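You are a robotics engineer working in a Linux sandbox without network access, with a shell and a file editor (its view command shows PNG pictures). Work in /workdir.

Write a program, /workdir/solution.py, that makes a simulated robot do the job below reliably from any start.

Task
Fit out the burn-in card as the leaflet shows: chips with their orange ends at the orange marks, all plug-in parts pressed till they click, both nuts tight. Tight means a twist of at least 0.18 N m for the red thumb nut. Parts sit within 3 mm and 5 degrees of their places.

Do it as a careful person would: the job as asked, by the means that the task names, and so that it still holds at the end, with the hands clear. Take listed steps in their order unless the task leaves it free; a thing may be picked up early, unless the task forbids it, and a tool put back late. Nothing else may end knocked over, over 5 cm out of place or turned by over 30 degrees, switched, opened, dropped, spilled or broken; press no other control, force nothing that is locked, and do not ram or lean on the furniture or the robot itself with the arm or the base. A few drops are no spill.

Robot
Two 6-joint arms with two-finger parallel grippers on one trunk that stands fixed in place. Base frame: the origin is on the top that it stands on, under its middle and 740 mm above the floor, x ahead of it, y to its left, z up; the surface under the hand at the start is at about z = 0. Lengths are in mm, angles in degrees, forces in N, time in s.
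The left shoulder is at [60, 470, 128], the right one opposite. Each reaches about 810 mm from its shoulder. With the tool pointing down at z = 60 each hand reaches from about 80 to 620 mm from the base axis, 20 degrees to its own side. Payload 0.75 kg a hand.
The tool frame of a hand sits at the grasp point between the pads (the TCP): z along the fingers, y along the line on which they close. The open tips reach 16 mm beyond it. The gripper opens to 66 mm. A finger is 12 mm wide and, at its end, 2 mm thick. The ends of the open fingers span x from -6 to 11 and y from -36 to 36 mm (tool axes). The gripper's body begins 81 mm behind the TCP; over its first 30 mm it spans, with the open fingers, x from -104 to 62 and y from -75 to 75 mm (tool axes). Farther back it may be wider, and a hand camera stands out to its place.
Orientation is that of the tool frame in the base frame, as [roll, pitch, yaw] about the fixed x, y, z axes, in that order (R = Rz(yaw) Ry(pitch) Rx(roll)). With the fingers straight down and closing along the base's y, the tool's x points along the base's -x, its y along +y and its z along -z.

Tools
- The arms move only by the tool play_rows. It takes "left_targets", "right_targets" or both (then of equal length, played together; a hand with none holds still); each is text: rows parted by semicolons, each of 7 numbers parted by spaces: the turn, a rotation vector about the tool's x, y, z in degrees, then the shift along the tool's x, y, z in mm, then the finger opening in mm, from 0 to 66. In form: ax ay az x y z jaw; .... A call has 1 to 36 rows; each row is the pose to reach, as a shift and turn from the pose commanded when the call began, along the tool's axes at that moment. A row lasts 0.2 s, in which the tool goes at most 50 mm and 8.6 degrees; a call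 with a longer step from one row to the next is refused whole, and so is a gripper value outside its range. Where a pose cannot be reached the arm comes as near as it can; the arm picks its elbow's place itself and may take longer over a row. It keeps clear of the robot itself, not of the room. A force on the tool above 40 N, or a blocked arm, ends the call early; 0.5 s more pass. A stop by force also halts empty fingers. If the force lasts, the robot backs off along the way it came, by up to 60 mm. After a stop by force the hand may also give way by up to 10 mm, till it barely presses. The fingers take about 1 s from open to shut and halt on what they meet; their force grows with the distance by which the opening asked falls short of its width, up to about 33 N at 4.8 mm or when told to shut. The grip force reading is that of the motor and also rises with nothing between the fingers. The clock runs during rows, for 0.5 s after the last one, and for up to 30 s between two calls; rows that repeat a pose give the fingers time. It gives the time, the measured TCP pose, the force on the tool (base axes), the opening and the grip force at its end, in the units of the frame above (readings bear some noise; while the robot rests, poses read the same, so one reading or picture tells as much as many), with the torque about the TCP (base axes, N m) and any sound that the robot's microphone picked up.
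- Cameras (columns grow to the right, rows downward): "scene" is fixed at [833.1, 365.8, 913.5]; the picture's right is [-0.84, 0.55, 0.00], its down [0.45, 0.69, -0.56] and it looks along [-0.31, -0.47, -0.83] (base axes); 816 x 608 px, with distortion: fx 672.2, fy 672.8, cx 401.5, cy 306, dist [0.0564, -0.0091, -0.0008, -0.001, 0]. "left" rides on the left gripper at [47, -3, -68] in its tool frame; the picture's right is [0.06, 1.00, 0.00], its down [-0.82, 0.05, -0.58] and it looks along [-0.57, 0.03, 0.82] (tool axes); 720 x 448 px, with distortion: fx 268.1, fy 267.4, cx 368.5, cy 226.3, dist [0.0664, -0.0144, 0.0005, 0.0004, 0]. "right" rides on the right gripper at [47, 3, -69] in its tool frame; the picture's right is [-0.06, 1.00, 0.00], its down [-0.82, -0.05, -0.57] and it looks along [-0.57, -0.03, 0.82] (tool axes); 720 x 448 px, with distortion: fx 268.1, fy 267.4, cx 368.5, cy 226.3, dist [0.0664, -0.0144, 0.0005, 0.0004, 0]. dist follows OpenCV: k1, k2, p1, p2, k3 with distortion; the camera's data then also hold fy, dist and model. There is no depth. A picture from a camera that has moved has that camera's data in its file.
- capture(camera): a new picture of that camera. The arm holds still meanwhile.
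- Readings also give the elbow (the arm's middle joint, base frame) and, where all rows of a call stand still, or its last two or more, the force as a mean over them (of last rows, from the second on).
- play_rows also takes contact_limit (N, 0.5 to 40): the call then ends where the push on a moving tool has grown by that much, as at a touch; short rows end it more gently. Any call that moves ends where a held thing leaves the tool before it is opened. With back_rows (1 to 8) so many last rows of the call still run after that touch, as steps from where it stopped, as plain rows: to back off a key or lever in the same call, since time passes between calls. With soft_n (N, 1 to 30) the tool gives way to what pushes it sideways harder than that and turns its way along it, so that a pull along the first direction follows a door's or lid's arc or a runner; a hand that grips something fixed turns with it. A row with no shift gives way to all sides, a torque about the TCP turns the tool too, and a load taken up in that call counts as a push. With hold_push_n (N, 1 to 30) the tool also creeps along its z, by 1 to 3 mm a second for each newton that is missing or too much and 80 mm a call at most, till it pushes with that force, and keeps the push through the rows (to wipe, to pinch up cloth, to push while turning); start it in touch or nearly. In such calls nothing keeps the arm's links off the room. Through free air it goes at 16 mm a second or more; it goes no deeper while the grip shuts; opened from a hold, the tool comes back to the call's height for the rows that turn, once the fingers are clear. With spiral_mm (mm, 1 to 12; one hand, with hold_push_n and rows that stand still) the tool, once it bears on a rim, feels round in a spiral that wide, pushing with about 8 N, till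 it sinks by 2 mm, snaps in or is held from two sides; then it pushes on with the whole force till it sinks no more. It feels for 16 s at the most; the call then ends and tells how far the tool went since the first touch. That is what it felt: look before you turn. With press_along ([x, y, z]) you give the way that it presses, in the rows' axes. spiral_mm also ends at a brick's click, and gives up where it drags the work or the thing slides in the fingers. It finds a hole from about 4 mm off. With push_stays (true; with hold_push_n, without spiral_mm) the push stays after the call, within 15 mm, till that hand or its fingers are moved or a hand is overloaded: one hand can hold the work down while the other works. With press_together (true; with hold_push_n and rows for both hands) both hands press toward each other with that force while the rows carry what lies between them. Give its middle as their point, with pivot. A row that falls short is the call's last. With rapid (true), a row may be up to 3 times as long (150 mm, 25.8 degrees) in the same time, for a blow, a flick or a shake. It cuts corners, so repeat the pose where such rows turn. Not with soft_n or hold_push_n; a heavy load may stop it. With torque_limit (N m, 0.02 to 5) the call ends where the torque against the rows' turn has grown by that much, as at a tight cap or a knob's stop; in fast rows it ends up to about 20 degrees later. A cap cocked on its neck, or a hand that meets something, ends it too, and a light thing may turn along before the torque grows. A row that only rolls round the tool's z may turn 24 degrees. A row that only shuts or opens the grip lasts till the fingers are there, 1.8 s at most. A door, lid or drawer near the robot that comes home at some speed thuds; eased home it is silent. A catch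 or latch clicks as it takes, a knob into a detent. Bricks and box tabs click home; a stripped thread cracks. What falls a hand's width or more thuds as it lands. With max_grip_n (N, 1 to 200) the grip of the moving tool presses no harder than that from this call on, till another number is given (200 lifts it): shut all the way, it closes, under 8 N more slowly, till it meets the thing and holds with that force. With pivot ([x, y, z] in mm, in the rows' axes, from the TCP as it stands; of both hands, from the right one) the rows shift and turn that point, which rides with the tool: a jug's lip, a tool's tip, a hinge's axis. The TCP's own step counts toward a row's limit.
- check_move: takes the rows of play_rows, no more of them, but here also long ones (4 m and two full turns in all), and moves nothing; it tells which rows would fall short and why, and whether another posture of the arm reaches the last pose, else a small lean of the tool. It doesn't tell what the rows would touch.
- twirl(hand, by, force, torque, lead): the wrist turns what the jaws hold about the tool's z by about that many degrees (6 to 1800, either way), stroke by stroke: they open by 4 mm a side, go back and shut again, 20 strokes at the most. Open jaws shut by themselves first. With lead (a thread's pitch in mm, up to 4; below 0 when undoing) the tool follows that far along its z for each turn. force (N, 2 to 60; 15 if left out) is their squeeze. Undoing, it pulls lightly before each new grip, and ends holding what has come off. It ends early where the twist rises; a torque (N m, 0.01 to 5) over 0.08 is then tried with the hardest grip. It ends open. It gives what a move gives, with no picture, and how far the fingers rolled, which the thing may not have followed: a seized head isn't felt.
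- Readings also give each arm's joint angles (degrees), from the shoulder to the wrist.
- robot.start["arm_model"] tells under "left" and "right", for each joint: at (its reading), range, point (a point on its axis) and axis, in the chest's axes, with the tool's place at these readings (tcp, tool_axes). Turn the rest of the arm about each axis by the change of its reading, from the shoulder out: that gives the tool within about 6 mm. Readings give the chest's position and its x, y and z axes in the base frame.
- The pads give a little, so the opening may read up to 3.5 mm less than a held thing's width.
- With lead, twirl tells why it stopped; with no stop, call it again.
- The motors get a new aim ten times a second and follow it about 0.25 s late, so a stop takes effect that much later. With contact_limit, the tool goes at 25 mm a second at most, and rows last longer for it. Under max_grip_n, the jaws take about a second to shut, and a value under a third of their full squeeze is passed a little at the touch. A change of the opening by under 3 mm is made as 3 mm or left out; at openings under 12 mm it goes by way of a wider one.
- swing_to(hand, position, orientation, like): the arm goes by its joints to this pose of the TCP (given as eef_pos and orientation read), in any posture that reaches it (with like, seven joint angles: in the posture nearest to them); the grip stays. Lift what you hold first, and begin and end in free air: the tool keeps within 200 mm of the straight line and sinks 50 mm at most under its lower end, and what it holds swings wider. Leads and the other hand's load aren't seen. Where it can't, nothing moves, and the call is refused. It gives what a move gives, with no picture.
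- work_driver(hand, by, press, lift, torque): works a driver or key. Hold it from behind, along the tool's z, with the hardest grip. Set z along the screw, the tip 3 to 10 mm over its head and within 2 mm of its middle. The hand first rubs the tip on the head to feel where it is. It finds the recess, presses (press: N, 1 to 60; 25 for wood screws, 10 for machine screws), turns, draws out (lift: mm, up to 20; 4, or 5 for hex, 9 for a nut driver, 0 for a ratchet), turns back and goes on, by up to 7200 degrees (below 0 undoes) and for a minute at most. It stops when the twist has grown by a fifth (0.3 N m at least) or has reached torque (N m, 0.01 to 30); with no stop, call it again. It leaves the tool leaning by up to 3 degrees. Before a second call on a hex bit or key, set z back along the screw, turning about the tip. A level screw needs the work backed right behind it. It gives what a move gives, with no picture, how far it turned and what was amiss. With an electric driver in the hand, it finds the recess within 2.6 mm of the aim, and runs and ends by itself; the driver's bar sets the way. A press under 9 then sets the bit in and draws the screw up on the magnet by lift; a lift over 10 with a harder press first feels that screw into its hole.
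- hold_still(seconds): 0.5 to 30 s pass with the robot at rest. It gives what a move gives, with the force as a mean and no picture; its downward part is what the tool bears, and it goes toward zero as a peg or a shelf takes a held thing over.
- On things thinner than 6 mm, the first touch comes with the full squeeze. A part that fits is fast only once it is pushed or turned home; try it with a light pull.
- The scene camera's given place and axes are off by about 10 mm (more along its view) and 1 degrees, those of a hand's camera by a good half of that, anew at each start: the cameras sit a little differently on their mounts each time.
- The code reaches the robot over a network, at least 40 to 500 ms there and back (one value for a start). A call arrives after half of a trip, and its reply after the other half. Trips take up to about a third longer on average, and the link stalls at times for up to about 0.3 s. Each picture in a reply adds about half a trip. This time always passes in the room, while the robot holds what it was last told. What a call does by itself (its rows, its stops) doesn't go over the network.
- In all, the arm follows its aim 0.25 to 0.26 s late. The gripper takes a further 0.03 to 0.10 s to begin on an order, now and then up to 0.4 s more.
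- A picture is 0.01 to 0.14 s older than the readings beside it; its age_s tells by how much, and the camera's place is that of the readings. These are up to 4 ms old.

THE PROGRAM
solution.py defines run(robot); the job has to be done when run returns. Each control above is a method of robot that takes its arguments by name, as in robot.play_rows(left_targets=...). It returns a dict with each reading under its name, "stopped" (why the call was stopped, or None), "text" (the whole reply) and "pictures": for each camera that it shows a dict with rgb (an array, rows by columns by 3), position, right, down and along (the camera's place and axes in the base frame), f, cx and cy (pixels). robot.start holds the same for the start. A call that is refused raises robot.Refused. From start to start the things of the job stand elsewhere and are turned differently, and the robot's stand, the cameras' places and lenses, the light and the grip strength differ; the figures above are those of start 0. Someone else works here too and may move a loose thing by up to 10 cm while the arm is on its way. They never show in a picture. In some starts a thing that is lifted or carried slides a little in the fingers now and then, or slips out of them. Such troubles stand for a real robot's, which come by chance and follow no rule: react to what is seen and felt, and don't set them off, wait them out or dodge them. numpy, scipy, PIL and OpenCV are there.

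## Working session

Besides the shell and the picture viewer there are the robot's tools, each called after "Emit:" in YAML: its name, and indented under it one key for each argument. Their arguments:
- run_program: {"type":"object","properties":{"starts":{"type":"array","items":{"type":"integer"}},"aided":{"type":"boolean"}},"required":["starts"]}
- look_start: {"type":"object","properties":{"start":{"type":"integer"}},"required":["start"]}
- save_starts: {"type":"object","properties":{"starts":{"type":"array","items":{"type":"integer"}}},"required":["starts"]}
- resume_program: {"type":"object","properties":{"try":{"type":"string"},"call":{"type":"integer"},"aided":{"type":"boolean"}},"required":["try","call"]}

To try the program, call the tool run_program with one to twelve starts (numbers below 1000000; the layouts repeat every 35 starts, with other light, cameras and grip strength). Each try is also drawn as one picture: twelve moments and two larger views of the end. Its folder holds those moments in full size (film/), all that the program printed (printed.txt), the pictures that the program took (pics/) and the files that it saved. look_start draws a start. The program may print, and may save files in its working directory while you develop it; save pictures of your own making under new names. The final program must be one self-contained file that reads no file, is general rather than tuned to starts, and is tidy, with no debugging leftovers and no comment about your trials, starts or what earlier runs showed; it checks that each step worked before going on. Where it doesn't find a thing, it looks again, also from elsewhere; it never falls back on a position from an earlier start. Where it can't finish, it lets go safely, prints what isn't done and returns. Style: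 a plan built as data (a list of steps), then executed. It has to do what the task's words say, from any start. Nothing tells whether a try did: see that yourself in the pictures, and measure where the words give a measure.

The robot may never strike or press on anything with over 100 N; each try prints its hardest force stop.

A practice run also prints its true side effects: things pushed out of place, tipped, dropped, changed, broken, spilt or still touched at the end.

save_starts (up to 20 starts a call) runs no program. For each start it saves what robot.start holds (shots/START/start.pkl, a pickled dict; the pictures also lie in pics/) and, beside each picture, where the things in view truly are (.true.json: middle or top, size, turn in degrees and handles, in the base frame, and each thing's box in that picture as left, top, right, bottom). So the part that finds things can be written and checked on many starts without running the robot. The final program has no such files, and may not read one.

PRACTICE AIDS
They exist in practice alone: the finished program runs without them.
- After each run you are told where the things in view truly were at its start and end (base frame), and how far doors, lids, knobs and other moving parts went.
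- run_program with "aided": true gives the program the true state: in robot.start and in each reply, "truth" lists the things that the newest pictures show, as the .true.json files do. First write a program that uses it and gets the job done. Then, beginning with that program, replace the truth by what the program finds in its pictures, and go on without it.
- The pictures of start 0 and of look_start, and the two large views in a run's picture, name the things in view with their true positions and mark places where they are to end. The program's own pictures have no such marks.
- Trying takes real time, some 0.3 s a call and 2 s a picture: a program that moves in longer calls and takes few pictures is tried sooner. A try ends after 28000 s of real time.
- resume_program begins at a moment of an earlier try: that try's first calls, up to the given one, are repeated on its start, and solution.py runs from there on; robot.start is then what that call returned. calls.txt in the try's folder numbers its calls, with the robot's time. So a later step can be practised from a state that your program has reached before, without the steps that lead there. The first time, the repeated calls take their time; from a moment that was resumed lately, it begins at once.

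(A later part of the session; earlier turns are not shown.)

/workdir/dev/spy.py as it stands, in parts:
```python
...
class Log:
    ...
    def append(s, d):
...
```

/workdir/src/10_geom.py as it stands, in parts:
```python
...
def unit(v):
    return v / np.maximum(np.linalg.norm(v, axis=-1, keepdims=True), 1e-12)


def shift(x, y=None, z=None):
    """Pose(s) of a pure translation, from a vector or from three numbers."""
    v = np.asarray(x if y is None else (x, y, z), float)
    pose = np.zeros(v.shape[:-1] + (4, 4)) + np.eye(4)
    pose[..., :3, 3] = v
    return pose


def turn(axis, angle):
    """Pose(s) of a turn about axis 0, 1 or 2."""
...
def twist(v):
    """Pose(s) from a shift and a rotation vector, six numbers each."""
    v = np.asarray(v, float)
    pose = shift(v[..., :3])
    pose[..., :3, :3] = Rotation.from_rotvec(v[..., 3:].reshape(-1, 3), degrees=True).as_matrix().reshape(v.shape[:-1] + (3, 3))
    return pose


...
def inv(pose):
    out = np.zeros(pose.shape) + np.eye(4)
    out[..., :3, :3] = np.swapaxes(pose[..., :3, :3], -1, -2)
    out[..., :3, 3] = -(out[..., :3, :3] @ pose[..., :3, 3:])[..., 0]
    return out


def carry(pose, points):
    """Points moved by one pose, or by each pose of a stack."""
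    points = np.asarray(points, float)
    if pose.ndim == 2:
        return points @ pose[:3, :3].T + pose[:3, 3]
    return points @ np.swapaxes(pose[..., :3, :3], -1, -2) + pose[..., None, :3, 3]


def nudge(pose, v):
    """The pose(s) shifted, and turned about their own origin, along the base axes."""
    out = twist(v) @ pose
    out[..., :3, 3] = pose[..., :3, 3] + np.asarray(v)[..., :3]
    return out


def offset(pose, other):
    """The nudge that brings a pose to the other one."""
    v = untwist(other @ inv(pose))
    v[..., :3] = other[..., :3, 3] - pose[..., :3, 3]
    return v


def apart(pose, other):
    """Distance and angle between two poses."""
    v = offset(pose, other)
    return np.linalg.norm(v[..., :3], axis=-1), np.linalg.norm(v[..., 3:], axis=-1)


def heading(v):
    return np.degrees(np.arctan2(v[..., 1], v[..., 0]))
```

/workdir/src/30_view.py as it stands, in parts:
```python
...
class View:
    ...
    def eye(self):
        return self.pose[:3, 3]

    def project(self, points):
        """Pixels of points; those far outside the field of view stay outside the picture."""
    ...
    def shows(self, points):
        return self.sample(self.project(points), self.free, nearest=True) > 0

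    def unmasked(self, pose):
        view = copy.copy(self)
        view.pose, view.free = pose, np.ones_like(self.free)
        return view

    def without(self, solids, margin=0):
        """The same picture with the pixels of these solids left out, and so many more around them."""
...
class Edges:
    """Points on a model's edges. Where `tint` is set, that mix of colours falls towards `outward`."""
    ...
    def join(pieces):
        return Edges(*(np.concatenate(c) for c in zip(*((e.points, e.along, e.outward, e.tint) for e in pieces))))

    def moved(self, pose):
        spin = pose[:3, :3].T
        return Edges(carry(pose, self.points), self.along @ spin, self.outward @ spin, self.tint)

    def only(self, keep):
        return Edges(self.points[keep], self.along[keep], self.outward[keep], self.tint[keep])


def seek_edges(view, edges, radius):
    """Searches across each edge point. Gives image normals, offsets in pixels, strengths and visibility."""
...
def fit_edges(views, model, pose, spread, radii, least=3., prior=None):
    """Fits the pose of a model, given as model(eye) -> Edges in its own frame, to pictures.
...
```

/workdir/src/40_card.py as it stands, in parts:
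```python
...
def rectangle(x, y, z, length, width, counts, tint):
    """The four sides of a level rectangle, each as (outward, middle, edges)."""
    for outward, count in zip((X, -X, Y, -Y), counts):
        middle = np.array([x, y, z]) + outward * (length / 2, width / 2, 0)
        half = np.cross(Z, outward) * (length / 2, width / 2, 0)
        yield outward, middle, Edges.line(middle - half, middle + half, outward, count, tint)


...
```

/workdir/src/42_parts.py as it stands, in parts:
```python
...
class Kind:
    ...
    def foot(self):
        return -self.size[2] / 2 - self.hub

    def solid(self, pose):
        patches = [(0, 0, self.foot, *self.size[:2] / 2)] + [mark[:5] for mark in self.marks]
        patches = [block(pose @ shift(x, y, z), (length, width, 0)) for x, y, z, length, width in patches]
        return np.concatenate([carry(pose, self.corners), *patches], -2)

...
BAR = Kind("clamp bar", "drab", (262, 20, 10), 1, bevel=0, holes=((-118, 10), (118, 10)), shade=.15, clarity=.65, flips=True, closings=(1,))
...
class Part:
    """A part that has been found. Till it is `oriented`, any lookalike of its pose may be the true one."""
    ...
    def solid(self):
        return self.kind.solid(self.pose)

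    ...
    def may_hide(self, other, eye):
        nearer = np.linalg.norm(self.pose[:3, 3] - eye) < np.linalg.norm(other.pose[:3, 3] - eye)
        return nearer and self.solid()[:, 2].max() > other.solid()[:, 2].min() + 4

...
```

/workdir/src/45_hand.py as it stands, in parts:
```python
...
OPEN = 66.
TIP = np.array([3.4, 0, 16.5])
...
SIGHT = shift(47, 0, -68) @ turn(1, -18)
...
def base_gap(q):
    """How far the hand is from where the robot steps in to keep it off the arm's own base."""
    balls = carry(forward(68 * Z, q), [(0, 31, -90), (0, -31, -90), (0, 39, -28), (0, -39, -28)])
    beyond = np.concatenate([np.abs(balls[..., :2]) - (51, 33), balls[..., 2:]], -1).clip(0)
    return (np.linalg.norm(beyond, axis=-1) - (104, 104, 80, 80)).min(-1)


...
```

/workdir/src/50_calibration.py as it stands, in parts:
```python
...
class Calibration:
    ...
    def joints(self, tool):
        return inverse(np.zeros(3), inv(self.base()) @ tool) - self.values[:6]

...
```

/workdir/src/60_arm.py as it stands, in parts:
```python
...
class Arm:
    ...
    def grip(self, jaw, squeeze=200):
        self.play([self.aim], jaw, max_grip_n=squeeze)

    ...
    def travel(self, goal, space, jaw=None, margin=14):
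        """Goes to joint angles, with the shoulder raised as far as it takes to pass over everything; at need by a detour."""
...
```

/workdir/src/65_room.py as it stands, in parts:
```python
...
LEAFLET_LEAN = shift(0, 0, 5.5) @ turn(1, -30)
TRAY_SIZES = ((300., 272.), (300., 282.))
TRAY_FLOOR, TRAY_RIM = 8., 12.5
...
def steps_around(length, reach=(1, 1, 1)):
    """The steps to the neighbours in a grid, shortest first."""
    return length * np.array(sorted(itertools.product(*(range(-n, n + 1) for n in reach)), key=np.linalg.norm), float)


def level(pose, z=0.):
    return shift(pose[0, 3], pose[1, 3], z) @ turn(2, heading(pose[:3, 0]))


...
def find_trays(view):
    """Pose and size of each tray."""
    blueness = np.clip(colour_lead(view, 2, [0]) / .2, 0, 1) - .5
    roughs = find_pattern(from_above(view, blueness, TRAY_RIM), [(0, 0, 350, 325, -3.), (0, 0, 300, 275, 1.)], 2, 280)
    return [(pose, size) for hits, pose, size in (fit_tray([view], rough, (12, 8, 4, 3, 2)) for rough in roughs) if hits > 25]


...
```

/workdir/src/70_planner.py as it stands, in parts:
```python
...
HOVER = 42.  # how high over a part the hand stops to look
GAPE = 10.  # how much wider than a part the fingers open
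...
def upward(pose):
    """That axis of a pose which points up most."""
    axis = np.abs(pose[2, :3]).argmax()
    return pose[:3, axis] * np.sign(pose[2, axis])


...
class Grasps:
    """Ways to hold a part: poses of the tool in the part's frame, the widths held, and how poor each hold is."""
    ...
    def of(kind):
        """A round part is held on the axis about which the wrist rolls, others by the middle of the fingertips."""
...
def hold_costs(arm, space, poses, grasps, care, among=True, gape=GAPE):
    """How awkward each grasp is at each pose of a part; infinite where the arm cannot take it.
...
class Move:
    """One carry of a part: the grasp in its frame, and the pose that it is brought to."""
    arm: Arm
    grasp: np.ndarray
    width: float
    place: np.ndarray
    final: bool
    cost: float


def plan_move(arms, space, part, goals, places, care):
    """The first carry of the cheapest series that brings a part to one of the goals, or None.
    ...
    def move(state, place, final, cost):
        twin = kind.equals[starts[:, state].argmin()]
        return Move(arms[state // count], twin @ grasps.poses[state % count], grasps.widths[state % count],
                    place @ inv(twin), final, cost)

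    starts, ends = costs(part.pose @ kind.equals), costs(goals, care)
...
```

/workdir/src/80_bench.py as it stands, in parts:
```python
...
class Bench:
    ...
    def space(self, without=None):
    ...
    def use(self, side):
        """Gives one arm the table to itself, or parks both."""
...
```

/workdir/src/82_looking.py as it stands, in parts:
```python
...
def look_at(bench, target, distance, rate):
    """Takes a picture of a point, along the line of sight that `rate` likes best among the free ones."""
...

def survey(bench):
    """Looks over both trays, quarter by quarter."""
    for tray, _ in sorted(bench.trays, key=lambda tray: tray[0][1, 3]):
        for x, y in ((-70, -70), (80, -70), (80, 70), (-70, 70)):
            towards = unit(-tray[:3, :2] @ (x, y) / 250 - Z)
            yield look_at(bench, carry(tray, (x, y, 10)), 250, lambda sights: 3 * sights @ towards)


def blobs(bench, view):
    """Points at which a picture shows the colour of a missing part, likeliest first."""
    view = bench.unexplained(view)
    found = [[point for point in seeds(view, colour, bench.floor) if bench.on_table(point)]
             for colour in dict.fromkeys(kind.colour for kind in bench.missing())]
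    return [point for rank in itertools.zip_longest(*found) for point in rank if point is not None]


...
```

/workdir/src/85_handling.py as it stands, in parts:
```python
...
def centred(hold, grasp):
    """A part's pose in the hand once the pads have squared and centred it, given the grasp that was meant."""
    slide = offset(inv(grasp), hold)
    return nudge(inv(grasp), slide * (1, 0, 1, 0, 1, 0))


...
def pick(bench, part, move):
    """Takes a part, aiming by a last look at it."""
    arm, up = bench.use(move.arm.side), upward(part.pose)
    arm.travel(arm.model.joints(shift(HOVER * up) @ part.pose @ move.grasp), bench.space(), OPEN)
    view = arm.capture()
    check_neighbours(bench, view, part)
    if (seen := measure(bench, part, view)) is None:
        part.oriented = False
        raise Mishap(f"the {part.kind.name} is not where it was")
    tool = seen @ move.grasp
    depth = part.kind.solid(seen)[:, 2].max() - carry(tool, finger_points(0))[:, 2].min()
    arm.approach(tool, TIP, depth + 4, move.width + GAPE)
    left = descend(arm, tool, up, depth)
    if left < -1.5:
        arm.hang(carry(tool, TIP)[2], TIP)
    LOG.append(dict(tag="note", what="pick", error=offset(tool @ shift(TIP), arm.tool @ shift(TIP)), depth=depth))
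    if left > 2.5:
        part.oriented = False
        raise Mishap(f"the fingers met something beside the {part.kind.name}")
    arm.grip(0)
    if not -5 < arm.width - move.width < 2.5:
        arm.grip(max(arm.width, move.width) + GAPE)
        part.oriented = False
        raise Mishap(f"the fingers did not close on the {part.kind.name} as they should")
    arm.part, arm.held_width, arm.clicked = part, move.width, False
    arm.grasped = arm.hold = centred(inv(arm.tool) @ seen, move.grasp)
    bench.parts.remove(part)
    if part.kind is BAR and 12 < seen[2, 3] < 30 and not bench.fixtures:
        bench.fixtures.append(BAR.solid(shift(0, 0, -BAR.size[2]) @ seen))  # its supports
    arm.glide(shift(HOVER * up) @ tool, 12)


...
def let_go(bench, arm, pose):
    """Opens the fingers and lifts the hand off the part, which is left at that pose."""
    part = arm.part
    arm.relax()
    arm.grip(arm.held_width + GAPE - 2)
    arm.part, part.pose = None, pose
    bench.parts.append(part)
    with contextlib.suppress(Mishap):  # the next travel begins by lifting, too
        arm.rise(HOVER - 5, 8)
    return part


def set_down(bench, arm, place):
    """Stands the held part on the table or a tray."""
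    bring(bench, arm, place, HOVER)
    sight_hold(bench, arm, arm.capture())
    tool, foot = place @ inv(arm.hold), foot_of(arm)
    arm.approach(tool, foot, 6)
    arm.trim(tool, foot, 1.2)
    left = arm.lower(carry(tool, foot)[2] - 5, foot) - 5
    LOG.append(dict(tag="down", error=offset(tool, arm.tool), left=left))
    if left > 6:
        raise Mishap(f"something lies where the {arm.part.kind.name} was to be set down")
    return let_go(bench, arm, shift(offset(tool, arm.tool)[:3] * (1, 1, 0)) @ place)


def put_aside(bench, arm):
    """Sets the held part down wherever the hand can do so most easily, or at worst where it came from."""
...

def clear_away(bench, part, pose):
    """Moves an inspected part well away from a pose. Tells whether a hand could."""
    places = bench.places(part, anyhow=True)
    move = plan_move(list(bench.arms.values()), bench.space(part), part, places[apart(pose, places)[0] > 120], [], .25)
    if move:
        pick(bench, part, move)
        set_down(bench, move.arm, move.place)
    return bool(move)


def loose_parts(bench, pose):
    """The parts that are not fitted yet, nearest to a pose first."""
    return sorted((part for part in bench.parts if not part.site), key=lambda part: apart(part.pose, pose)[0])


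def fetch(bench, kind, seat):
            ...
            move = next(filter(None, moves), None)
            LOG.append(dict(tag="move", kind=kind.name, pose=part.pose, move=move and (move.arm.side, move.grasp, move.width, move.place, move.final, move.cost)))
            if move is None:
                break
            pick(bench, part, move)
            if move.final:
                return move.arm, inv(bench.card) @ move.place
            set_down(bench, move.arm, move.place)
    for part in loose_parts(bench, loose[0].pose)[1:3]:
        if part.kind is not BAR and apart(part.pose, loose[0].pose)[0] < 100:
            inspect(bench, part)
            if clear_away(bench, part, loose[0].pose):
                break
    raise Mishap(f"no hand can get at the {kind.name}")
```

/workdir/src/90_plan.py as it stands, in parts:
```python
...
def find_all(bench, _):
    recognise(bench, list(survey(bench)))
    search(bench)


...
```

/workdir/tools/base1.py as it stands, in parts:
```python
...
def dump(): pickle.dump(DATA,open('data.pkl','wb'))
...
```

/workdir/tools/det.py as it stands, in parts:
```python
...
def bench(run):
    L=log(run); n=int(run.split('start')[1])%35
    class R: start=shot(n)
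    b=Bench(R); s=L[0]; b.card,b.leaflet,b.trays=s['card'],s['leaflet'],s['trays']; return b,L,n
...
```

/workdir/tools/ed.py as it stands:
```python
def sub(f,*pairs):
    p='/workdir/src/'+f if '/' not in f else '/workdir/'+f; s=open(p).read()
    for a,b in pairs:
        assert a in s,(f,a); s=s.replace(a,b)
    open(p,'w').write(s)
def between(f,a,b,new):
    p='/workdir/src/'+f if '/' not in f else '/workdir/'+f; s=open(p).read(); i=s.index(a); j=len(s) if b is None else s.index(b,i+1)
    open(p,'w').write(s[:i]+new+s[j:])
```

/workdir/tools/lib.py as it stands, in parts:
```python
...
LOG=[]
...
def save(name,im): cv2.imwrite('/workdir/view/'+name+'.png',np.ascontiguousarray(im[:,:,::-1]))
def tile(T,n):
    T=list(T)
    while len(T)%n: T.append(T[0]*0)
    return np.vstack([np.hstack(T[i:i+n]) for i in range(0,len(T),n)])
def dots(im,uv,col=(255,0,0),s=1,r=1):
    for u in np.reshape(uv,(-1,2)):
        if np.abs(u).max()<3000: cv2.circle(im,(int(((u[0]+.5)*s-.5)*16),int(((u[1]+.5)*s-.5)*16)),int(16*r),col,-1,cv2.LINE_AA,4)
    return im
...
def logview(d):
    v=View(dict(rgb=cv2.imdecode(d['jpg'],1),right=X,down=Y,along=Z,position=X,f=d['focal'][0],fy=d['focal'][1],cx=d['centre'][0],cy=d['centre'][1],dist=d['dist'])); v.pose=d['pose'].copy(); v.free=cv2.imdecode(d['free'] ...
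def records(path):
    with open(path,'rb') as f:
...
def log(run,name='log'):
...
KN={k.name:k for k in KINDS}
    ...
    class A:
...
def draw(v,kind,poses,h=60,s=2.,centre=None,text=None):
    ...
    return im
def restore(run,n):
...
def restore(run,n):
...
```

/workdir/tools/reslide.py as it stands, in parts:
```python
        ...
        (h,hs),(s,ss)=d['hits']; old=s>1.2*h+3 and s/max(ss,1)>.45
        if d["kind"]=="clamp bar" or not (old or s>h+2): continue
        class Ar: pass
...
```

```bash
cd /workdir/tools; cat > t.py <<'E'
from lib import *
from multiprocessing import Pool
def outline(size, eye):
    sides = zip(*(rectangle(0, 0, z, *size, [25] * 4, (-1, 0, 1)) for z in (TRAY_RIM, 0)))
    return Edges.join([foot if (eye - middle) @ outward > 0 else top for (outward, middle, top), (_, _, foot) in sides])
run='026_start59'; A=[]
for d in records(f'/workdir/runs/{run}/log.pkl'):
    A.append(d)
    if d.get('n',0)>110: break
room=[d for d in A if d.get('tag')=='room'][0]; V=[logview(d) for d in A if d.get('tag')=='view' and d['who2']=='survey']
c=[th for th in room['truth'] if 'card' in th['name']][0]; W=shift(*c['centre'][:2],0)@turn(2,c['yaw']-90)@inv(room['card'])
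P=inv(W)@shift(495,-426,0); T=[]
for v in V[:4]:
    e=outline((300,272),carry(inv(P),v.eye)).moved(P); e=e.only(v.shows(e.points)); T.append(dots(v.rgb.copy(),v.project(e.points)))
    n,f,s,vis=seek_edges(v,e,8); print(np.round(f[vis],1)[::2]); print(s[vis].round()[::2])
save('a',tile(T,2))
E
python t.py
```

```text
[-0.2 -0.2 -0.3 -0.5 -0.5 -0.7 -0.8 -0.7 -0.7 -0.7 -0.9 -0.8 -0.8  0.3  0.1  0.1 -0.  -0.  -0.3 -0.1 -0.  -1.5 -1.6 -1.5 -1.5 -1.7 -2.6 -5.9 -1.7 -1.3 -1.5 -1.9 -1.8]
[30. 31. 26. 26. 29. 29. 28. 27. 28. 28. 27. 28. 28. 28. 28. 27. 23. 22. 23. 24. 23. 26. 27. 27. 26. 22.  1.  7. 22. 19. 22. 26. 27.]
[-0.6 -0.8 -0.9 -0.3  4.5 -0.6 -0.6 -0.7 -0.8 -0.7 -0.8 -1.4 -0.7 -0.5 -0.5 -0.5 -0.5 -0.4 -0.3 -0.4 -0.2 -1.1 -0.9 -1.1 -1.2 -1.2 -1.5 -1.2 -1.1 -1.9 -1.9 -7.5 -4.6 -1.7 -1.6 -5.9 -0.6 -1.4]
[29. 29. 30. 14.  1. 20. 28. 29. 29. 29. 50. 29. 29. 29. 31. 32. 31. 30. 28. 29. 28. 24. 25. 24. 24. 23. 23. 22. 24. 28. 22.  9.  6. 26. 26. 39. 16. 28.]
[-1.3 -1.5 -1.3 -3.7 -1.2 -0.2 -0.3 -0.3 -0.2 -0.1 -0.1 -1.4 -1.6 -1.5 -0.3  4.3 -3.4 -3.2 -3.1 -2.9 -2.8 -3.3 -2.2 -2.7 -2.3 -2.3 -2.2 -2.2 -2.2]
[31. 32. 32. 55. 31. 31. 31. 32. 31. 32. 30. 30. 30. 26.  4.  5. 31. 31. 32. 31. 29.  6.  1. 17. 28. 31. 30. 31. 30.]
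[-1.1 -1.  -1.1 -1.1 -1.1 -1.3 -1.3 -6.  -0.3 -1.2 -1.5 -2.8 -2.8 -2.7 -2.7 -2.6 -2.6 -1.8 -1.9 -1.9 -2.  -2.3 -2.9  6.6 -2.2 -2.4 -2.4 -2.5 -2.6]
[25. 25. 26. 25. 24. 25. 25.  1. 10. 24. 26. 24. 25. 23. 22. 24. 23. 26. 25. 25. 23. 17.  2.  1. 20. 24. 24. 25. 26.]
```

View /workdir/view/a.png

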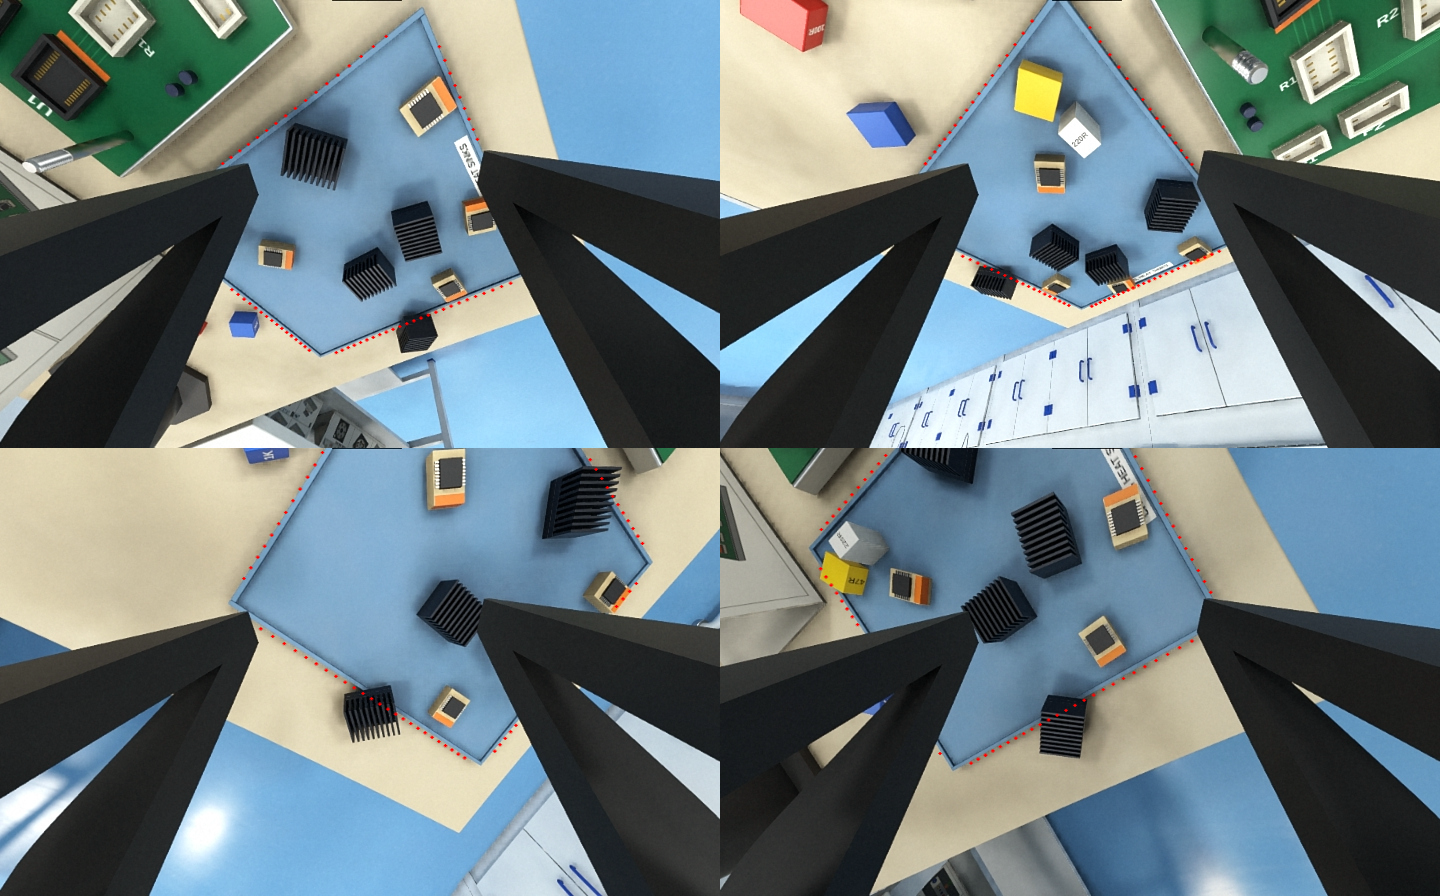

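```bash
cd /workdir/tools; cat > e_.py <<'E'
from ed import *
between('65_room.py','def fit_tray(','def find_trays(','''def tray_edges(size, eye):
    """A tray's outline against the table: the rim, and of a wall that is seen from outside, its foot."""
    sides = zip(*(rectangle(0, 0, z, *size, [25] * 4, (-1, 0, 1)) for z in (TRAY_RIM, 0)))
    return Edges.join([foot if (eye - middle) @ outward > 0 else top for (outward, middle, top), (_, _, foot) in sides])


def fit_tray(views, rough, radii):
    """How many edge points are found of a tray near a rough pose, with its pose and size. Each picture may be a little off."""
    options = []
    for size, yaw in itertools.product(TRAY_SIZES, (0, 90)):
        model = functools.partial(tray_edges, size)
        pose = fit_edges(views, model, rough @ turn(2, yaw), [20, 20, 2, .1, .1, 4], radii, least=8.).pose
        hits = sum(fit_edges([view], model, pose, (1, 1, 1.5, .3, .3, .2), (4, 2), least=8.).hits for view in views)
        options.append((hits, level(pose), size))
    return max(options, key=lambda option: option[0])


''')
E
python e_.py; cat > trayfit.py <<'E'
from lib import *
from multiprocessing import Pool
def one(run):
    run=os.path.basename(run); A=[]
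    for d in records(f'/workdir/runs/{run}/log.pkl'):
        A.append(d)
        if d.get('n',0)>110: break
    room=[d for d in A if d.get('tag')=='room'][0]; V=[logview(d) for d in A if d.get('tag')=='view' and d['who2']=='survey']
    c=[th for th in room['truth'] if 'card' in th['name']][0]; W=shift(*c['centre'][:2],0)@turn(2,c['yaw']-90)@inv(room['card'])
    s=run+' '; sc=logview([d for d in A if d.get('tag')=='scene'][0]); sc.pose=room['scene']
    for k,(pose,size) in enumerate(sorted(find_trays(sc),key=lambda t:t[0][1,3])):
        h,p,sz=fit_tray(V[4*k:4*k+4],pose,(30,20,12,8,4))
        s+=' | %s %d %4.1f %s h%d d%s'%((W@p)[:2,3].round(),sz[1],(heading((W@p)[:3,0])+45)%180-45,'*' if sz!=size else ' ',h,(p-pose)[:2,3].round())
    return s
with Pool(2) as P:
    for s in P.map(one,sorted(glob.glob('/workdir/runs/02[56]*'))): print(s[4:])
E
python trayfit.py
```

```text
start23  | [ 495. -376.] 272 -0.0   h229 d[ 6. -7.] | [523. 254.] 282 -1.8   h250 d[ 6. -9.]
start24  | [ 494. -426.] 272  0.1   h241 d[ 4. 10.] | [496. 189.] 282  0.1   h212 d[8. 5.]
start25  | [ 467. -334.] 272  3.0   h252 d[ 2. -5.] | [450. 298.] 282 -1.8   h273 d[ 2. -7.]
start26  | [ 495. -474.] 272  0.0   h217 d[ 7. -2.] | [479. 171.] 282  3.0   h247 d[  7. -10.]
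start27  | [ 495. -426.] 272 -0.1   h236 d[ 14. -12.] | [495. 190.] 282 -0.1 * h266 d[ 8. -7.]
start28  | [ 502. -403.] 272 -1.9   h220 d[11. 16.] | [517. 253.] 282  4.5   h222 d[11.  8.]
start29  | [ 495. -475.] 272  0.1   h244 d[2. 9.] | [524. 153.] 282 -0.6   h272 d[2. 3.]
start48  | [ 495. -378.] 272 -0.6   h236 d[ 4. -7.] | [494. 240.] 282  0.1   h249 d[  3. -10.]
start49  | [ 492. -382.] 272  1.0   h233 d[ 7. -4.] | [506. 250.] 282 -0.3   h268 d[  6. -10.]
start51  | [ 502. -398.] 272 -0.6   h245 d[12. 14.] | [498. 257.] 282 -3.5   h273 d[12.  5.]
start53  | [ 509. -378.] 272  2.7   h262 d[ 8. -6.] | [487. 251.] 282  0.5   h237 d[  7. -12.]
start57  | [ 445. -376.] 272 -0.1   h265 d[7. 9.] | [445. 240.] 282  0.1   h273 d[8. 5.]
start30  | [ 509. -461.] 272 -0.2   h240 d[ 8. -2.] | [495. 150.] 282 -0.2 * h261 d[ 3. -2.]
start31  | [ 510. -478.] 272  1.2   h271 d[ 9. 11.] | [494. 141.] 282  0.1   h267 d[9. 6.]
start32  | [ 501. -381.] 272 -0.3   h240 d[13. 13.] | [503. 270.] 282 -5.6   h258 d[13.  6.]
start33  | [ 516. -445.] 272 -4.0   h255 d[ 8. -7.] | [495. 190.] 282 -0.1 * h269 d[ 6. -7.]
start34  | [ 495. -476.] 272 -0.2   h257 d[ 5. 11.] | [496. 141.] 282 -0.1   h251 d[7. 7.]
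start36  | [ 496. -376.] 272 -0.0   h255 d[ 7. 10.] | [524. 250.] 282 -2.8   h264 d[7. 7.]
start38  | [ 495. -476.] 272 -0.1   h222 d[ 7. -6.] | [495. 140.] 282 -0.0 * h254 d[ 4. -6.]
start40  | [ 495. -475.] 272  0.0   h240 d[ 3. 13.] | [491. 156.] 282  1.1   h240 d[5. 9.]
start58  | [ 495. -376.] 272  0.0   h222 d[ 7. -6.] | [522. 254.] 282 -1.7   h252 d[  6. -11.]
start59  | [ 495. -425.] 272 -0.1   h226 d[11. 14.] | [496. 190.] 282 -0.2   h258 d[11.  7.]
start62  | [ 496. -425.] 272 -0.1   h241 d[ 8. -4.] | [495. 190.] 282 -0.1   h245 d[  7. -10.]
start84  | [ 492. -382.] 272  1.0   h264 d[11. 15.] | [507. 250.] 282 -0.3   h230 d[10.  9.]
```

```bash
cd /workdir/tools; cat > e_.py <<'E'
from ed import *
sub('65_room.py',('''    return [(pose, size) for hits, pose, size in (fit_tray([view], rough, (12, 8, 4, 3, 2)) for rough in roughs) if hits > 25]
''','''    fits = [fit_tray([view], rough, (12, 8, 4, 3)) for rough in sorted(roughs, key=lambda pose: pose[1, 3])]
    return [(pose, size) for hits, pose, size in fits if hits > 25]
'''),('"""Pose and size of each tray."""','"""Pose and size of each tray, from right to left."""'))
between('82_looking.py','def survey(','def blobs(','''def survey(bench):
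    """Looks over each tray quarter by quarter, and measures it. Gives the pictures."""
    views = []
    for k, (tray, _) in enumerate(bench.trays):
        for x, y in ((-70, -70), (80, -70), (80, 70), (-70, 70)):
            towards = unit(-tray[:3, :2] @ (x, y) / 250 - Z)
            views.append(look_at(bench, carry(tray, (x, y, 10)), 250, lambda sights: 3 * sights @ towards))
        hits, pose, size = fit_tray(views[-4:], tray, (30, 20, 12, 8, 4))
        if hits > 100:
            bench.trays[k] = pose, size
    return views


''')
sub('90_plan.py',('list(survey(bench))','survey(bench)'))
E
python e_.py; cat > t.py <<'E'
from lib import *
for run in sorted(glob.glob('/workdir/runs/02[56]*')):
    for d in records(run+'/log.pkl'):
        if d.get('tag')=='room': break
    room=d; c=[th for th in room['truth'] if 'card' in th['name']][0]; W=shift(*c['centre'][:2],0)@turn(2,c['yaw']-90)@inv(room['card'])
    l=[th for th in room['truth'] if 'leaf' in th['name']]
    L=W@room['leaflet']; print(run[-8:],c['centre'][:2],L[:2,3].round(),heading(L[:3,0]).round(1),[(t['centre'],t['yaw']) for t in l], (carry(L@LEAFLET_LEAN,(0,0,149))).round())
E
python t.py
```

```text
_start23 [475.0, -70.0] [ 279. -116.] -4.3 [] [ 205. -110.  135.]
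_start24 [475.0, -120.0] [ 306. -123.] 2.5 [] [ 232. -126.  135.]
_start25 [425.0, -20.0] [267.   5.] -2.6 [] [193.   8. 135.]
_start26 [475.0, -170.0] [ 282. -123.] 0.2 [] [ 208. -123.  135.]
_start27 [475.0, -120.0] [305. -35.] 5.6 [] [231. -43. 135.]
_start28 [475.0, -70.0] [284. -44.] 6.3 [] [210. -52. 135.]
_start29 [475.0, -170.0] [271. -74.] 3.8 [] [197. -79. 135.]
_start48 [475.0, -70.0] [271. -94.] 2.8 [] [197. -98. 135.]
_start49 [475.0, -70.0] [303. -99.] 3.9 [] [ 229. -104.  135.]
_start51 [475.0, -70.0] [271. -84.] -3.3 [] [197. -79. 135.]
_start53 [475.0, -70.0] [287. -57.] 0.9 [] [213. -59. 135.]
_start57 [425.0, -70.0] [262. -71.] -0.1 [] [187. -71. 135.]
_start30 [475.0, -170.0] [ 284. -118.] 8.3 [] [ 210. -129.  135.]
_start31 [475.0, -170.0] [314. -88.] -4.2 [] [240. -83. 135.]
_start32 [475.0, -70.0] [ 272. -151.] -2.4 [] [ 197. -148.  135.]
_start33 [475.0, -120.0] [312. -83.] -1.0 [] [238. -82. 135.]
_start34 [475.0, -170.0] [ 292. -116.] -10.0 [] [ 219. -103.  135.]
_start36 [475.0, -70.0] [ 303. -125.] 0.7 [] [ 228. -125.  135.]
_start38 [475.0, -170.0] [ 290. -129.] -3.5 [] [ 216. -124.  135.]
_start40 [475.0, -170.0] [280. -85.] 2.4 [] [206. -88. 135.]
_start58 [475.0, -70.0] [ 279. -115.] -4.1 [] [ 205. -110.  135.]
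_start59 [475.0, -120.0] [ 306. -122.] 2.4 [] [ 232. -126.  135.]
_start62 [475.0, -120.0] [306. -36.] 5.8 [] [232. -43. 135.]
_start84 [475.0, -70.0] [303. -98.] 3.2 [] [ 228. -102.  135.]
```

```bash
cd /workdir/tools; cat > skew.py <<'E'
from lib import *
def opts(b,part):
    G=Grasps.of(part.kind); sp=b.space(part); out=[]
    for s in (0,8,-8,16,-16,24,-24,32,-32):
        P=nudge(part.pose,[0,0,0,0,0,s])[None]
        for gape in (6+.45*abs(s),):
            c=np.array([hold_costs(a,sp,P,G,.25,gape=gape)[0] for a in b.arms.values()])
            out.append('%d:%d/%.1f'%(s,np.isfinite(c).sum(),c.min()))
    return out
if __name__=='__main__':
  for run,n,name in (('026_start30',205,'chip'),('026_start30',1004,'red load module'),('026_start40',1349,'fuse holder')):
    b=restore(run,n); A=[]
    for d in records(f'/workdir/runs/{run}/log.pkl'):
        A.append(d)
        if d.get('n',0)>110: break
    V=[logview(d) for d in A if d.get('tag')=='view' and d['who2']=='survey']
    b.trays=[fit_tray(V[4*k:4*k+4],t[0],(30,20,12,8,4))[1:] for k,t in enumerate(sorted(b.trays,key=lambda t:t[0][1,3]))]
    for p in b.parts:
        if p.kind.name==name and not p.site: print(run,name,p.pose[:3,3],p.pose[2,:3],heading(p.pose[:3,0]).round(),opts(b,p))
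E
python skew.py; python dbg2.py 026_start30 1004 "(170,-380)"
```

```text
026_start30 chip [ 567.17 -628.68    6.3 ] [-0. -0.  1.] -151.0 ['0:64/0.3', '8:33/0.7', '-8:58/0.2', '16:29/0.6', '-16:59/0.2', '24:33/0.5', '-24:73/0.2', '32:55/0.4', '-32:81/0.2']
026_start30 red load module [ 169.43 -412.84    8.83] [0. 1. 0.] 105.0 ['0:0/inf', '8:0/inf', '-8:0/inf', '16:0/inf', '-16:0/inf', '24:0/inf', '-24:0/inf', '32:2/3.2', '-32:2/1.3']
026_start40 fuse holder [531.09 -24.99   6.33] [ 0. -1.  0.] -102.0 ['0:0/inf', '8:7/1.1', '-8:0/inf', '16:7/0.9', '-16:0/inf', '24:18/0.8', '-24:0/inf', '32:18/0.8', '-32:0/inf']
red load module [ 169.43 -412.84    8.83] up [0. 1. 0.] head 105.25792504750514
left dirs 420 limits 0 above 0
right dirs 420 limits 264 above 264
[[ 15.  28.  12. -84. 111.  16.  14.   8. -25. 157.  16.  53.  73.]
 [ 15.  28.  12. -84. 111.  16.  14.   7. -25. 157.  16.  53.  72.]
 [ 15.  28.  12. -84. 111.  16.  14.   6. -25. 157.  16.  53.  71.]
 [ 15.  28.   8. -88. 107.  16.  10.   8. -24. 157.  17.  52.  72.]
 [ 15.  28.   8. -88. 107.  16.  10.   7. -24. 157.  17.  52.  71.]]
card [ 452.79 -181.39] trays [(array([ 495., -479.]), np.float64(-179.0), (300.0, 282.0)), (array([475., 130.]), np.float64(-180.0), (300.0, 282.0))]
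```

```bash
cd /workdir/tools; cat > e_.py <<'E'
from ed import *
sub('70_planner.py',('''    """One carry of a part: the grasp in its frame, and the pose that it is brought to."""
    arm: Arm
    grasp: np.ndarray
    width: float
    place: np.ndarray
    final: bool
    cost: float
''','''    """One carry of a part: the grasp in its frame, and the pose that it is brought to."""
    arm: Arm
    grasp: np.ndarray
    width: float
    cost: float
    place: np.ndarray = None
    final: bool = False
    gape: float = GAPE
    skew: tuple = (0,) * 6  # the fingers meet the part as if it were twisted by this
'''),('''                    place @ inv(twin), final, cost)
''','''                    cost, place @ inv(twin), final)
'''))
open('/workdir/src/70_planner.py','a').write('''

def plan_prying(arms, space, part):
    """A way to lift a part that the fingers cannot meet squarely and with room to spare, or None."""
    grasps, moves = Grasps.of(part.kind), []
    tips = TIP - 3 * Z + (grasps.widths[:, None, None] / 2 - 3) * np.array([Y, -Y])
    for angle in (0, 10, 20, 30)[:1 if part.kind is BAR else None]:
        skews, gape = np.unique(np.pad(angle * unit(steps_around(1)[1:]), ((0, 0), (3, 0))), axis=0), 6 + .45 * angle
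        touching = (np.abs(carry(twist(skews)[:, None] @ grasps.poses, tips)) < part.kind.size / 2).all((2, 3))
        for arm in arms:
            costs = hold_costs(arm, space, part.pose @ twist(skews), grasps, .25, touching, gape) + angle / 20
            skew, how = np.unravel_index(costs.argmin(), costs.shape)
            moves.append(Move(arm, grasps.poses[how], grasps.widths[how], costs[skew, how], gape=gape, skew=skews[skew]))
    best = min(moves, key=lambda move: move.cost)
    return best if np.isfinite(best.cost) else None
''')
sub('85_handling.py',('''    arm, up = bench.use(move.arm.side), upward(part.pose)
    arm.travel(arm.model.joints(shift(HOVER * up) @ part.pose @ move.grasp), bench.space(), OPEN)
''','''    arm, skew = bench.use(move.arm.side), twist(move.skew)
    up = upward(part.pose @ skew)
    arm.travel(arm.model.joints(shift(HOVER * up) @ part.pose @ skew @ move.grasp), bench.space(), OPEN)
'''),('''    tool = seen @ move.grasp
''','''    tool = seen @ skew @ move.grasp
'''),('move.width + GAPE)\n    left','move.width + move.gape)\n    left'),
('''    if not -5 < arm.width - move.width < 2.5:
''','''    if not -5 < arm.width - move.width < 2.5 + max(move.gape - GAPE, 0):
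'''),('centred(inv(arm.tool) @ seen, move.grasp)','centred(inv(arm.tool) @ seen @ skew, move.grasp)'),
('arm.grip(arm.held_width + GAPE - 2)','arm.grip(max(arm.held_width, arm.width + 2) + GAPE - 2)'),
('''    if left > 6:
''','''    if left > 9:
'''))
between('85_handling.py','def clear_away(','def loose_parts(','''def clear_away(bench, part, pose):
    """Moves an inspected part well away from a pose, or at least out of a tight corner. Tells whether a hand could."""
    arms, space, places = list(bench.arms.values()), bench.space(part), bench.places(part, anyhow=True)
    if move := plan_move(arms, space, part, places[apart(pose, places)[0] > 120], [], .25):
        pick(bench, part, move)
        set_down(bench, move.arm, move.place)
    elif move := plan_prying(arms, space, part):
        LOG.append(dict(tag="note", what="pry", skew=move.skew, cost=move.cost))
        pick(bench, part, move)
        put_aside(bench, move.arm).oriented = False
    return bool(move)


''')
sub('85_handling.py',('for part in loose_parts(bench, loose[0].pose)[1:3]:\n        if part.kind is not BAR and apart','for part in loose_parts(bench, loose[0].pose)[:3]:\n        if (part.kind is not BAR or part is loose[0]) and apart'))
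E
python e_.py; cat > skew.py <<'E'
from lib import *
if __name__=='__main__':
  for run,n,name in (('026_start30',205,'chip'),('026_start30',1004,'red load module'),('026_start40',1349,'fuse holder')):
    b=restore(run,n); A=[]
    for d in records(f'/workdir/runs/{run}/log.pkl'):
        A.append(d)
        if d.get('n',0)>110: break
    V=[logview(d) for d in A if d.get('tag')=='view' and d['who2']=='survey']
    b.trays=[fit_tray(V[4*k:4*k+4],t[0],(30,20,12,8,4))[1:] for k,t in enumerate(sorted(b.trays,key=lambda t:t[0][1,3]))]
    for p in b.parts:
        if p.kind.name==name and not p.site:
            t=time.time(); m=plan_prying(list(b.arms.values()),b.space(p),p); T=p.pose@twist(m.skew)@m.grasp
            print(run,name,m.arm.side,m.skew,m.cost,m.width,m.gape,m.arm.model.joints(T).round(),base_gap(m.arm.model.joints(T)),T[:3,1],T[:3,2],time.time()-t, np.isfinite(hold_costs(m.arm,b.space(p),p.pose[None],Grasps.of(p.kind),.25)).sum())
E
python skew.py
```

```text
026_start30 chip right [ 0.  0.  0. -0.  0.  0.] 0.30803521186466243 34.0 6.0 [-15.  48.  55.  -3.  79.  49.] 369.83963041032865 [0.88 0.48 0.  ] [ 0.  0. -1.] 0.5956144332885742 35
026_start30 red load module right [  0.     0.     0.    17.32 -17.32  17.32] 2.1343428978682106 28.0 19.5 [  5.   4. 140.  15.  73.  -3.] 21.480901928752303 [0.08 0.97 0.24] [-0.56  0.25 -0.79] 0.5089602470397949 0
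026_start40 fuse holder left [ 0.    0.    0.    5.77 -5.77  5.77] 1.3513563293546602 26.0 10.5 [ -37.   59.   42.  -36.   55. -106.] 445.2174833955693 [-0.99  0.12 -0.11] [ 0.01 -0.64 -0.77] 0.5908598899841309 0
```

```bash
cd /workdir/tools; cat > endon.py <<'E'
from lib import *
R=[]
for run in sorted(sum((glob.glob(f'/workdir/runs/{p}*') for p in sys.argv[1:]),[])):
    cur=None
    for d in records(run+'/log.pkl'):
        t=d.get('tag')
        if t=='move':
            cur=None
            m=d['move']
            if m and m[4]:
                T=m[3]@m[1]; cur=dict(run=run[-11:],n=d['n'],kind=d['kind'],cos=np.abs(unit(carry(m[1],SIGHT[:3,3]))).max(),lean=np.degrees(np.arccos(-T[2,2])),hops=0,err=0,clicked=False,bias=0,cost=m[5]); R.append(cur)
        elif cur is None: continue
        elif t=='line': cur['hops']+=1
        elif t=='hold' and cur['hops']==0: cur['bias']=np.linalg.norm(offset(d['was'],d['hold'])[:3])
        elif t=='touch' and 'corner' in d and cur['hops']==1: cur['err']=np.linalg.norm(d['error'][:2])
        elif t=='note' and d['what']=='pressed': cur['clicked']=d['clicked']
pickle.dump(R,open('/tmp/endon.pkl','wb'))
for grp in (('chip',),('heat sink',),('thumb nut',),('yellow load module','red load module','white load module','blue load module','relay'),('fuse holder',),('shorting plug',)):
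    print(grp[0])
    for lo,hi in ((0,.8),(.8,.9),(.9,.94),(.94,.97),(.97,1.1)):
        S=[r for r in R if r['kind'] in grp and lo<=r['cos']<hi and r['hops']]
        if S: print('  %.2f n%3d hops %.2f err %.2f p90 %.2f bias %.2f clicked %.2f lean %.0f'%(lo,len(S),np.mean([r['hops'] for r in S]),np.mean([r['err'] for r in S]),np.percentile([r['err'] for r in S],90),np.mean([r['bias'] for r in S]),np.mean([r['clicked'] for r in S]),np.mean([r['lean'] for r in S])))
E
python endon.py 024 025 026
```

```text
chip
  0.00 n 36 hops 1.06 err 0.81 p90 1.32 bias 1.09 clicked 0.81 lean 15
  0.80 n 93 hops 1.14 err 0.45 p90 0.84 bias 0.67 clicked 0.95 lean 0
  0.97 n 11 hops 1.09 err 0.50 p90 0.81 bias 0.83 clicked 0.55 lean 15
heat sink
  0.00 n 41 hops 1.05 err 0.75 p90 1.27 bias 0.52 clicked 0.00 lean 15
  0.80 n 91 hops 1.02 err 0.82 p90 1.49 bias 0.43 clicked 0.00 lean 2
  0.90 n  2 hops 1.00 err 1.13 p90 1.43 bias 0.83 clicked 0.00 lean 0
  0.94 n  7 hops 1.14 err 0.90 p90 1.37 bias 0.35 clicked 0.00 lean 15
  0.97 n  3 hops 1.00 err 0.96 p90 1.11 bias 0.61 clicked 0.00 lean 25
thumb nut
  0.00 n 13 hops 2.00 err 1.40 p90 1.91 bias 1.23 clicked 0.00 lean 20
  0.80 n  6 hops 3.00 err 0.96 p90 1.40 bias 0.81 clicked 0.00 lean 23
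  0.90 n 18 hops 1.17 err 0.78 p90 1.30 bias 0.42 clicked 0.00 lean 5
  0.94 n 28 hops 1.14 err 0.87 p90 1.78 bias 0.58 clicked 0.00 lean 12
  0.97 n  4 hops 1.25 err 1.46 p90 2.70 bias 0.49 clicked 0.00 lean 31
yellow load module
  0.00 n 14 hops 1.07 err 0.44 p90 0.86 bias 0.51 clicked 1.00 lean 15
  0.80 n 58 hops 1.03 err 0.42 p90 0.68 bias 0.50 clicked 0.97 lean 3
  0.90 n 47 hops 1.02 err 0.53 p90 0.81 bias 0.69 clicked 0.89 lean 45
  0.94 n 10 hops 1.00 err 0.39 p90 0.68 bias 0.57 clicked 0.90 lean 21
  0.97 n 34 hops 1.24 err 0.65 p90 1.34 bias 0.66 clicked 0.85 lean 29
fuse holder
  0.00 n 33 hops 1.03 err 0.68 p90 1.22 bias 0.74 clicked 1.00 lean 15
  0.80 n 22 hops 1.05 err 0.74 p90 1.14 bias 0.75 clicked 0.95 lean 8
  0.97 n  5 hops 1.20 err 0.35 p90 0.56 bias 1.23 clicked 1.00 lean 15
shorting plug
  0.00 n 16 hops 1.12 err 0.74 p90 1.57 bias 0.59 clicked 1.00 lean 15
  0.80 n 14 hops 1.00 err 0.53 p90 0.93 bias 0.52 clicked 0.71 lean 24
  0.90 n  1 hops 1.00 err 0.61 p90 0.61 bias 0.52 clicked 1.00 lean 45
  0.94 n 21 hops 1.19 err 0.72 p90 0.88 bias 1.43 clicked 0.86 lean 45
  0.97 n 13 hops 1.00 err 0.58 p90 0.96 bias 1.66 clicked 0.85 lean 28
```

```bash
cd /workdir/tools; cat > crease.py <<'E'
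from lib import *
if not os.path.exists('/tmp/holds.pkl'):
    H=[]
    for run in sorted(glob.glob('/workdir/runs/02[456]*')):
        fresh=False
        for d in records(run+'/log.pkl'):
            if d.get('tag')=='move': fresh=True
            if d.get('tag')=='view' and d['who'] in('line_up','set_down') and fresh and d['held']: 
                fresh=False; d['run']=run[-11:]; d.pop('truth'); H.append(d)
    pickle.dump(H,open('/tmp/holds.pkl','wb'))
H=pickle.load(open('/tmp/holds.pkl','rb'))
def edges(kind,thr):
    def f(eye):
        facing = kind.facing(eye)
        creases = (facing.min(1) > thr) & (np.abs((kind.rim_faces[:, 0] * kind.rim_faces[:, 1]).sum(1)) < .1)
        end_on = np.abs((unit(eye - kind.rims.points) * kind.rims.along).sum(1)) > .94
        seen = [kind.rims.only(((facing.prod(1) < 0) | creases) & ~end_on)]
        return Edges.join(seen + [e for way, e in kind.details if way * unit(eye - e.points[0])[2] > .3])
    return f
def prep(d):
    kind=KN[d['held'][0]]; g=d['held'][1]; v=logview(d); tool=d['tool']; part=Part(kind,tool@g)
    v=v.unmasked(v.pose).without([o.solid() for o in (Part(KN[n],p) for n,p,s in d['parts']) if o.may_hide(part,v.eye)],4)
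    return kind,g,v,tool,np.kron(np.eye(2),tool[:3,:3])
if __name__=='__main__':
    R=collections.defaultdict(list)
    for d in H:
        if d['held'][0] in('clamp bar','thumb nut'): continue
        kind,g,v,tool,axes=prep(d); cos=np.abs(unit(carry(inv(tool@g),v.eye))).max(); row=[]
        for thr in (.25,.12,.06):
            f=fit_edges([v],edges(kind,thr),tool@g,axes@np.diag([1.5,.5,1.5,.5,1,.5])**2@axes.T,(4,3,2,2),least=4.)
            row+=[np.linalg.norm(offset(g,inv(tool)@f.pose)[:3]),f.share]
        R[kind.name if 'module' not in kind.name else 'module',cos>.93].append(row)
    for k in sorted(R): print(k,len(R[k]),np.mean(R[k],0),np.percentile(R[k],90,axis=0)[::2])
E
python crease.py
```

```text
('chip', np.False_) 138 [0.97 0.8  0.96 0.8  0.96 0.8 ] [1.6 1.6 1.6]
('chip', np.True_) 19 [0.83 0.8  0.8  0.79 0.78 0.78] [1.57 1.57 1.4 ]
('fuse holder', np.False_) 122 [0.82 0.87 0.82 0.87 0.82 0.87] [1.36 1.36 1.36]
('fuse holder', np.True_) 71 [0.77 0.91 0.7  0.9  0.69 0.91] [1.52 1.39 1.39]
('heat sink', np.False_) 137 [0.49 0.89 0.49 0.89 0.49 0.89] [0.82 0.82 0.82]
('heat sink', np.True_) 14 [0.5  0.86 0.57 0.83 0.6  0.8 ] [0.69 1.3  1.37]
('module', np.False_) 134 [0.63 0.93 0.63 0.93 0.63 0.93] [1.08 1.08 1.08]
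('module', np.True_) 104 [0.82 0.93 0.87 0.93 0.86 0.93] [1.38 1.39 1.39]
('relay', np.False_) 32 [0.68 0.94 0.68 0.94 0.68 0.94] [1.27 1.27 1.27]
('relay', np.True_) 36 [0.77 0.85 0.73 0.85 0.72 0.85] [1.37 1.37 1.37]
('shorting plug', np.False_) 105 [0.84 0.81 0.84 0.81 0.84 0.81] [1.54 1.54 1.54]
('shorting plug', np.True_) 71 [1.4  0.83 1.46 0.84 1.49 0.84] [2.77 2.79 2.79]
```

```bash
cd /workdir/tools; cat > t.py <<'E'
from crease import *
T=[]
for d in H:
    if d['held'][0]!='shorting plug': continue
    kind,g,v,tool,axes=prep(d); e=unit(carry(inv(tool@g),v.eye)); cos=np.abs(e).max()
    f=fit_edges([v],kind.edges,tool@g,axes@np.diag([1.5,.5,1.5,.5,1,.5])**2@axes.T,(4,3,2,2),least=4.); o=offset(g,inv(tool)@f.pose)
    if cos>.93 and np.linalg.norm(o[:3])>2 and len(T)<8:
        print(d['run'],d['n'],e,o,f.hits,f.seen); v.rgb=(255*(v.rgb/255.)**.6).astype(np.uint8); T.append(draw(v,kind,[tool@g,f.pose],70,2.6))
save('a',tile(T,4))
E
python t.py
```

```text
024_start22 2079 [0.   0.03 1.  ] [-0.9  -0.03  2.03 -0.02 -0.04  0.01] 15 18
/024_start6 1760 [-0.07  0.99  0.11] [-0.57  0.08  2.44  0.21  1.03 -0.43] 24 26
/024_start8 1892 [0.03 0.   1.  ] [-1.57  0.14  2.22 -0.05  0.08  0.18] 14 18
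025_start25 1626 [0.   0.07 1.  ] [-1.48 -0.22  2.36 -0.01 -0.03 -0.04] 14 18
025_start48 1652 [ 0.07 -0.27  0.96] [-1.48  0.05  1.68  0.06  0.36 -0.13] 15 18
025_start48 1695 [0.   0.32 0.95] [-1.02 -0.11  1.83 -0.06 -1.22  0.12] 22 26
025_start49 1444 [-0.04  0.28  0.96] [-1.39  0.1   2.88  0.02 -1.37  0.04] 21 24
025_start51 1705 [-0.02  0.95  0.31] [-0.94  0.21  2.72  0.12 -0.05 -0.1 ] 23 26
```

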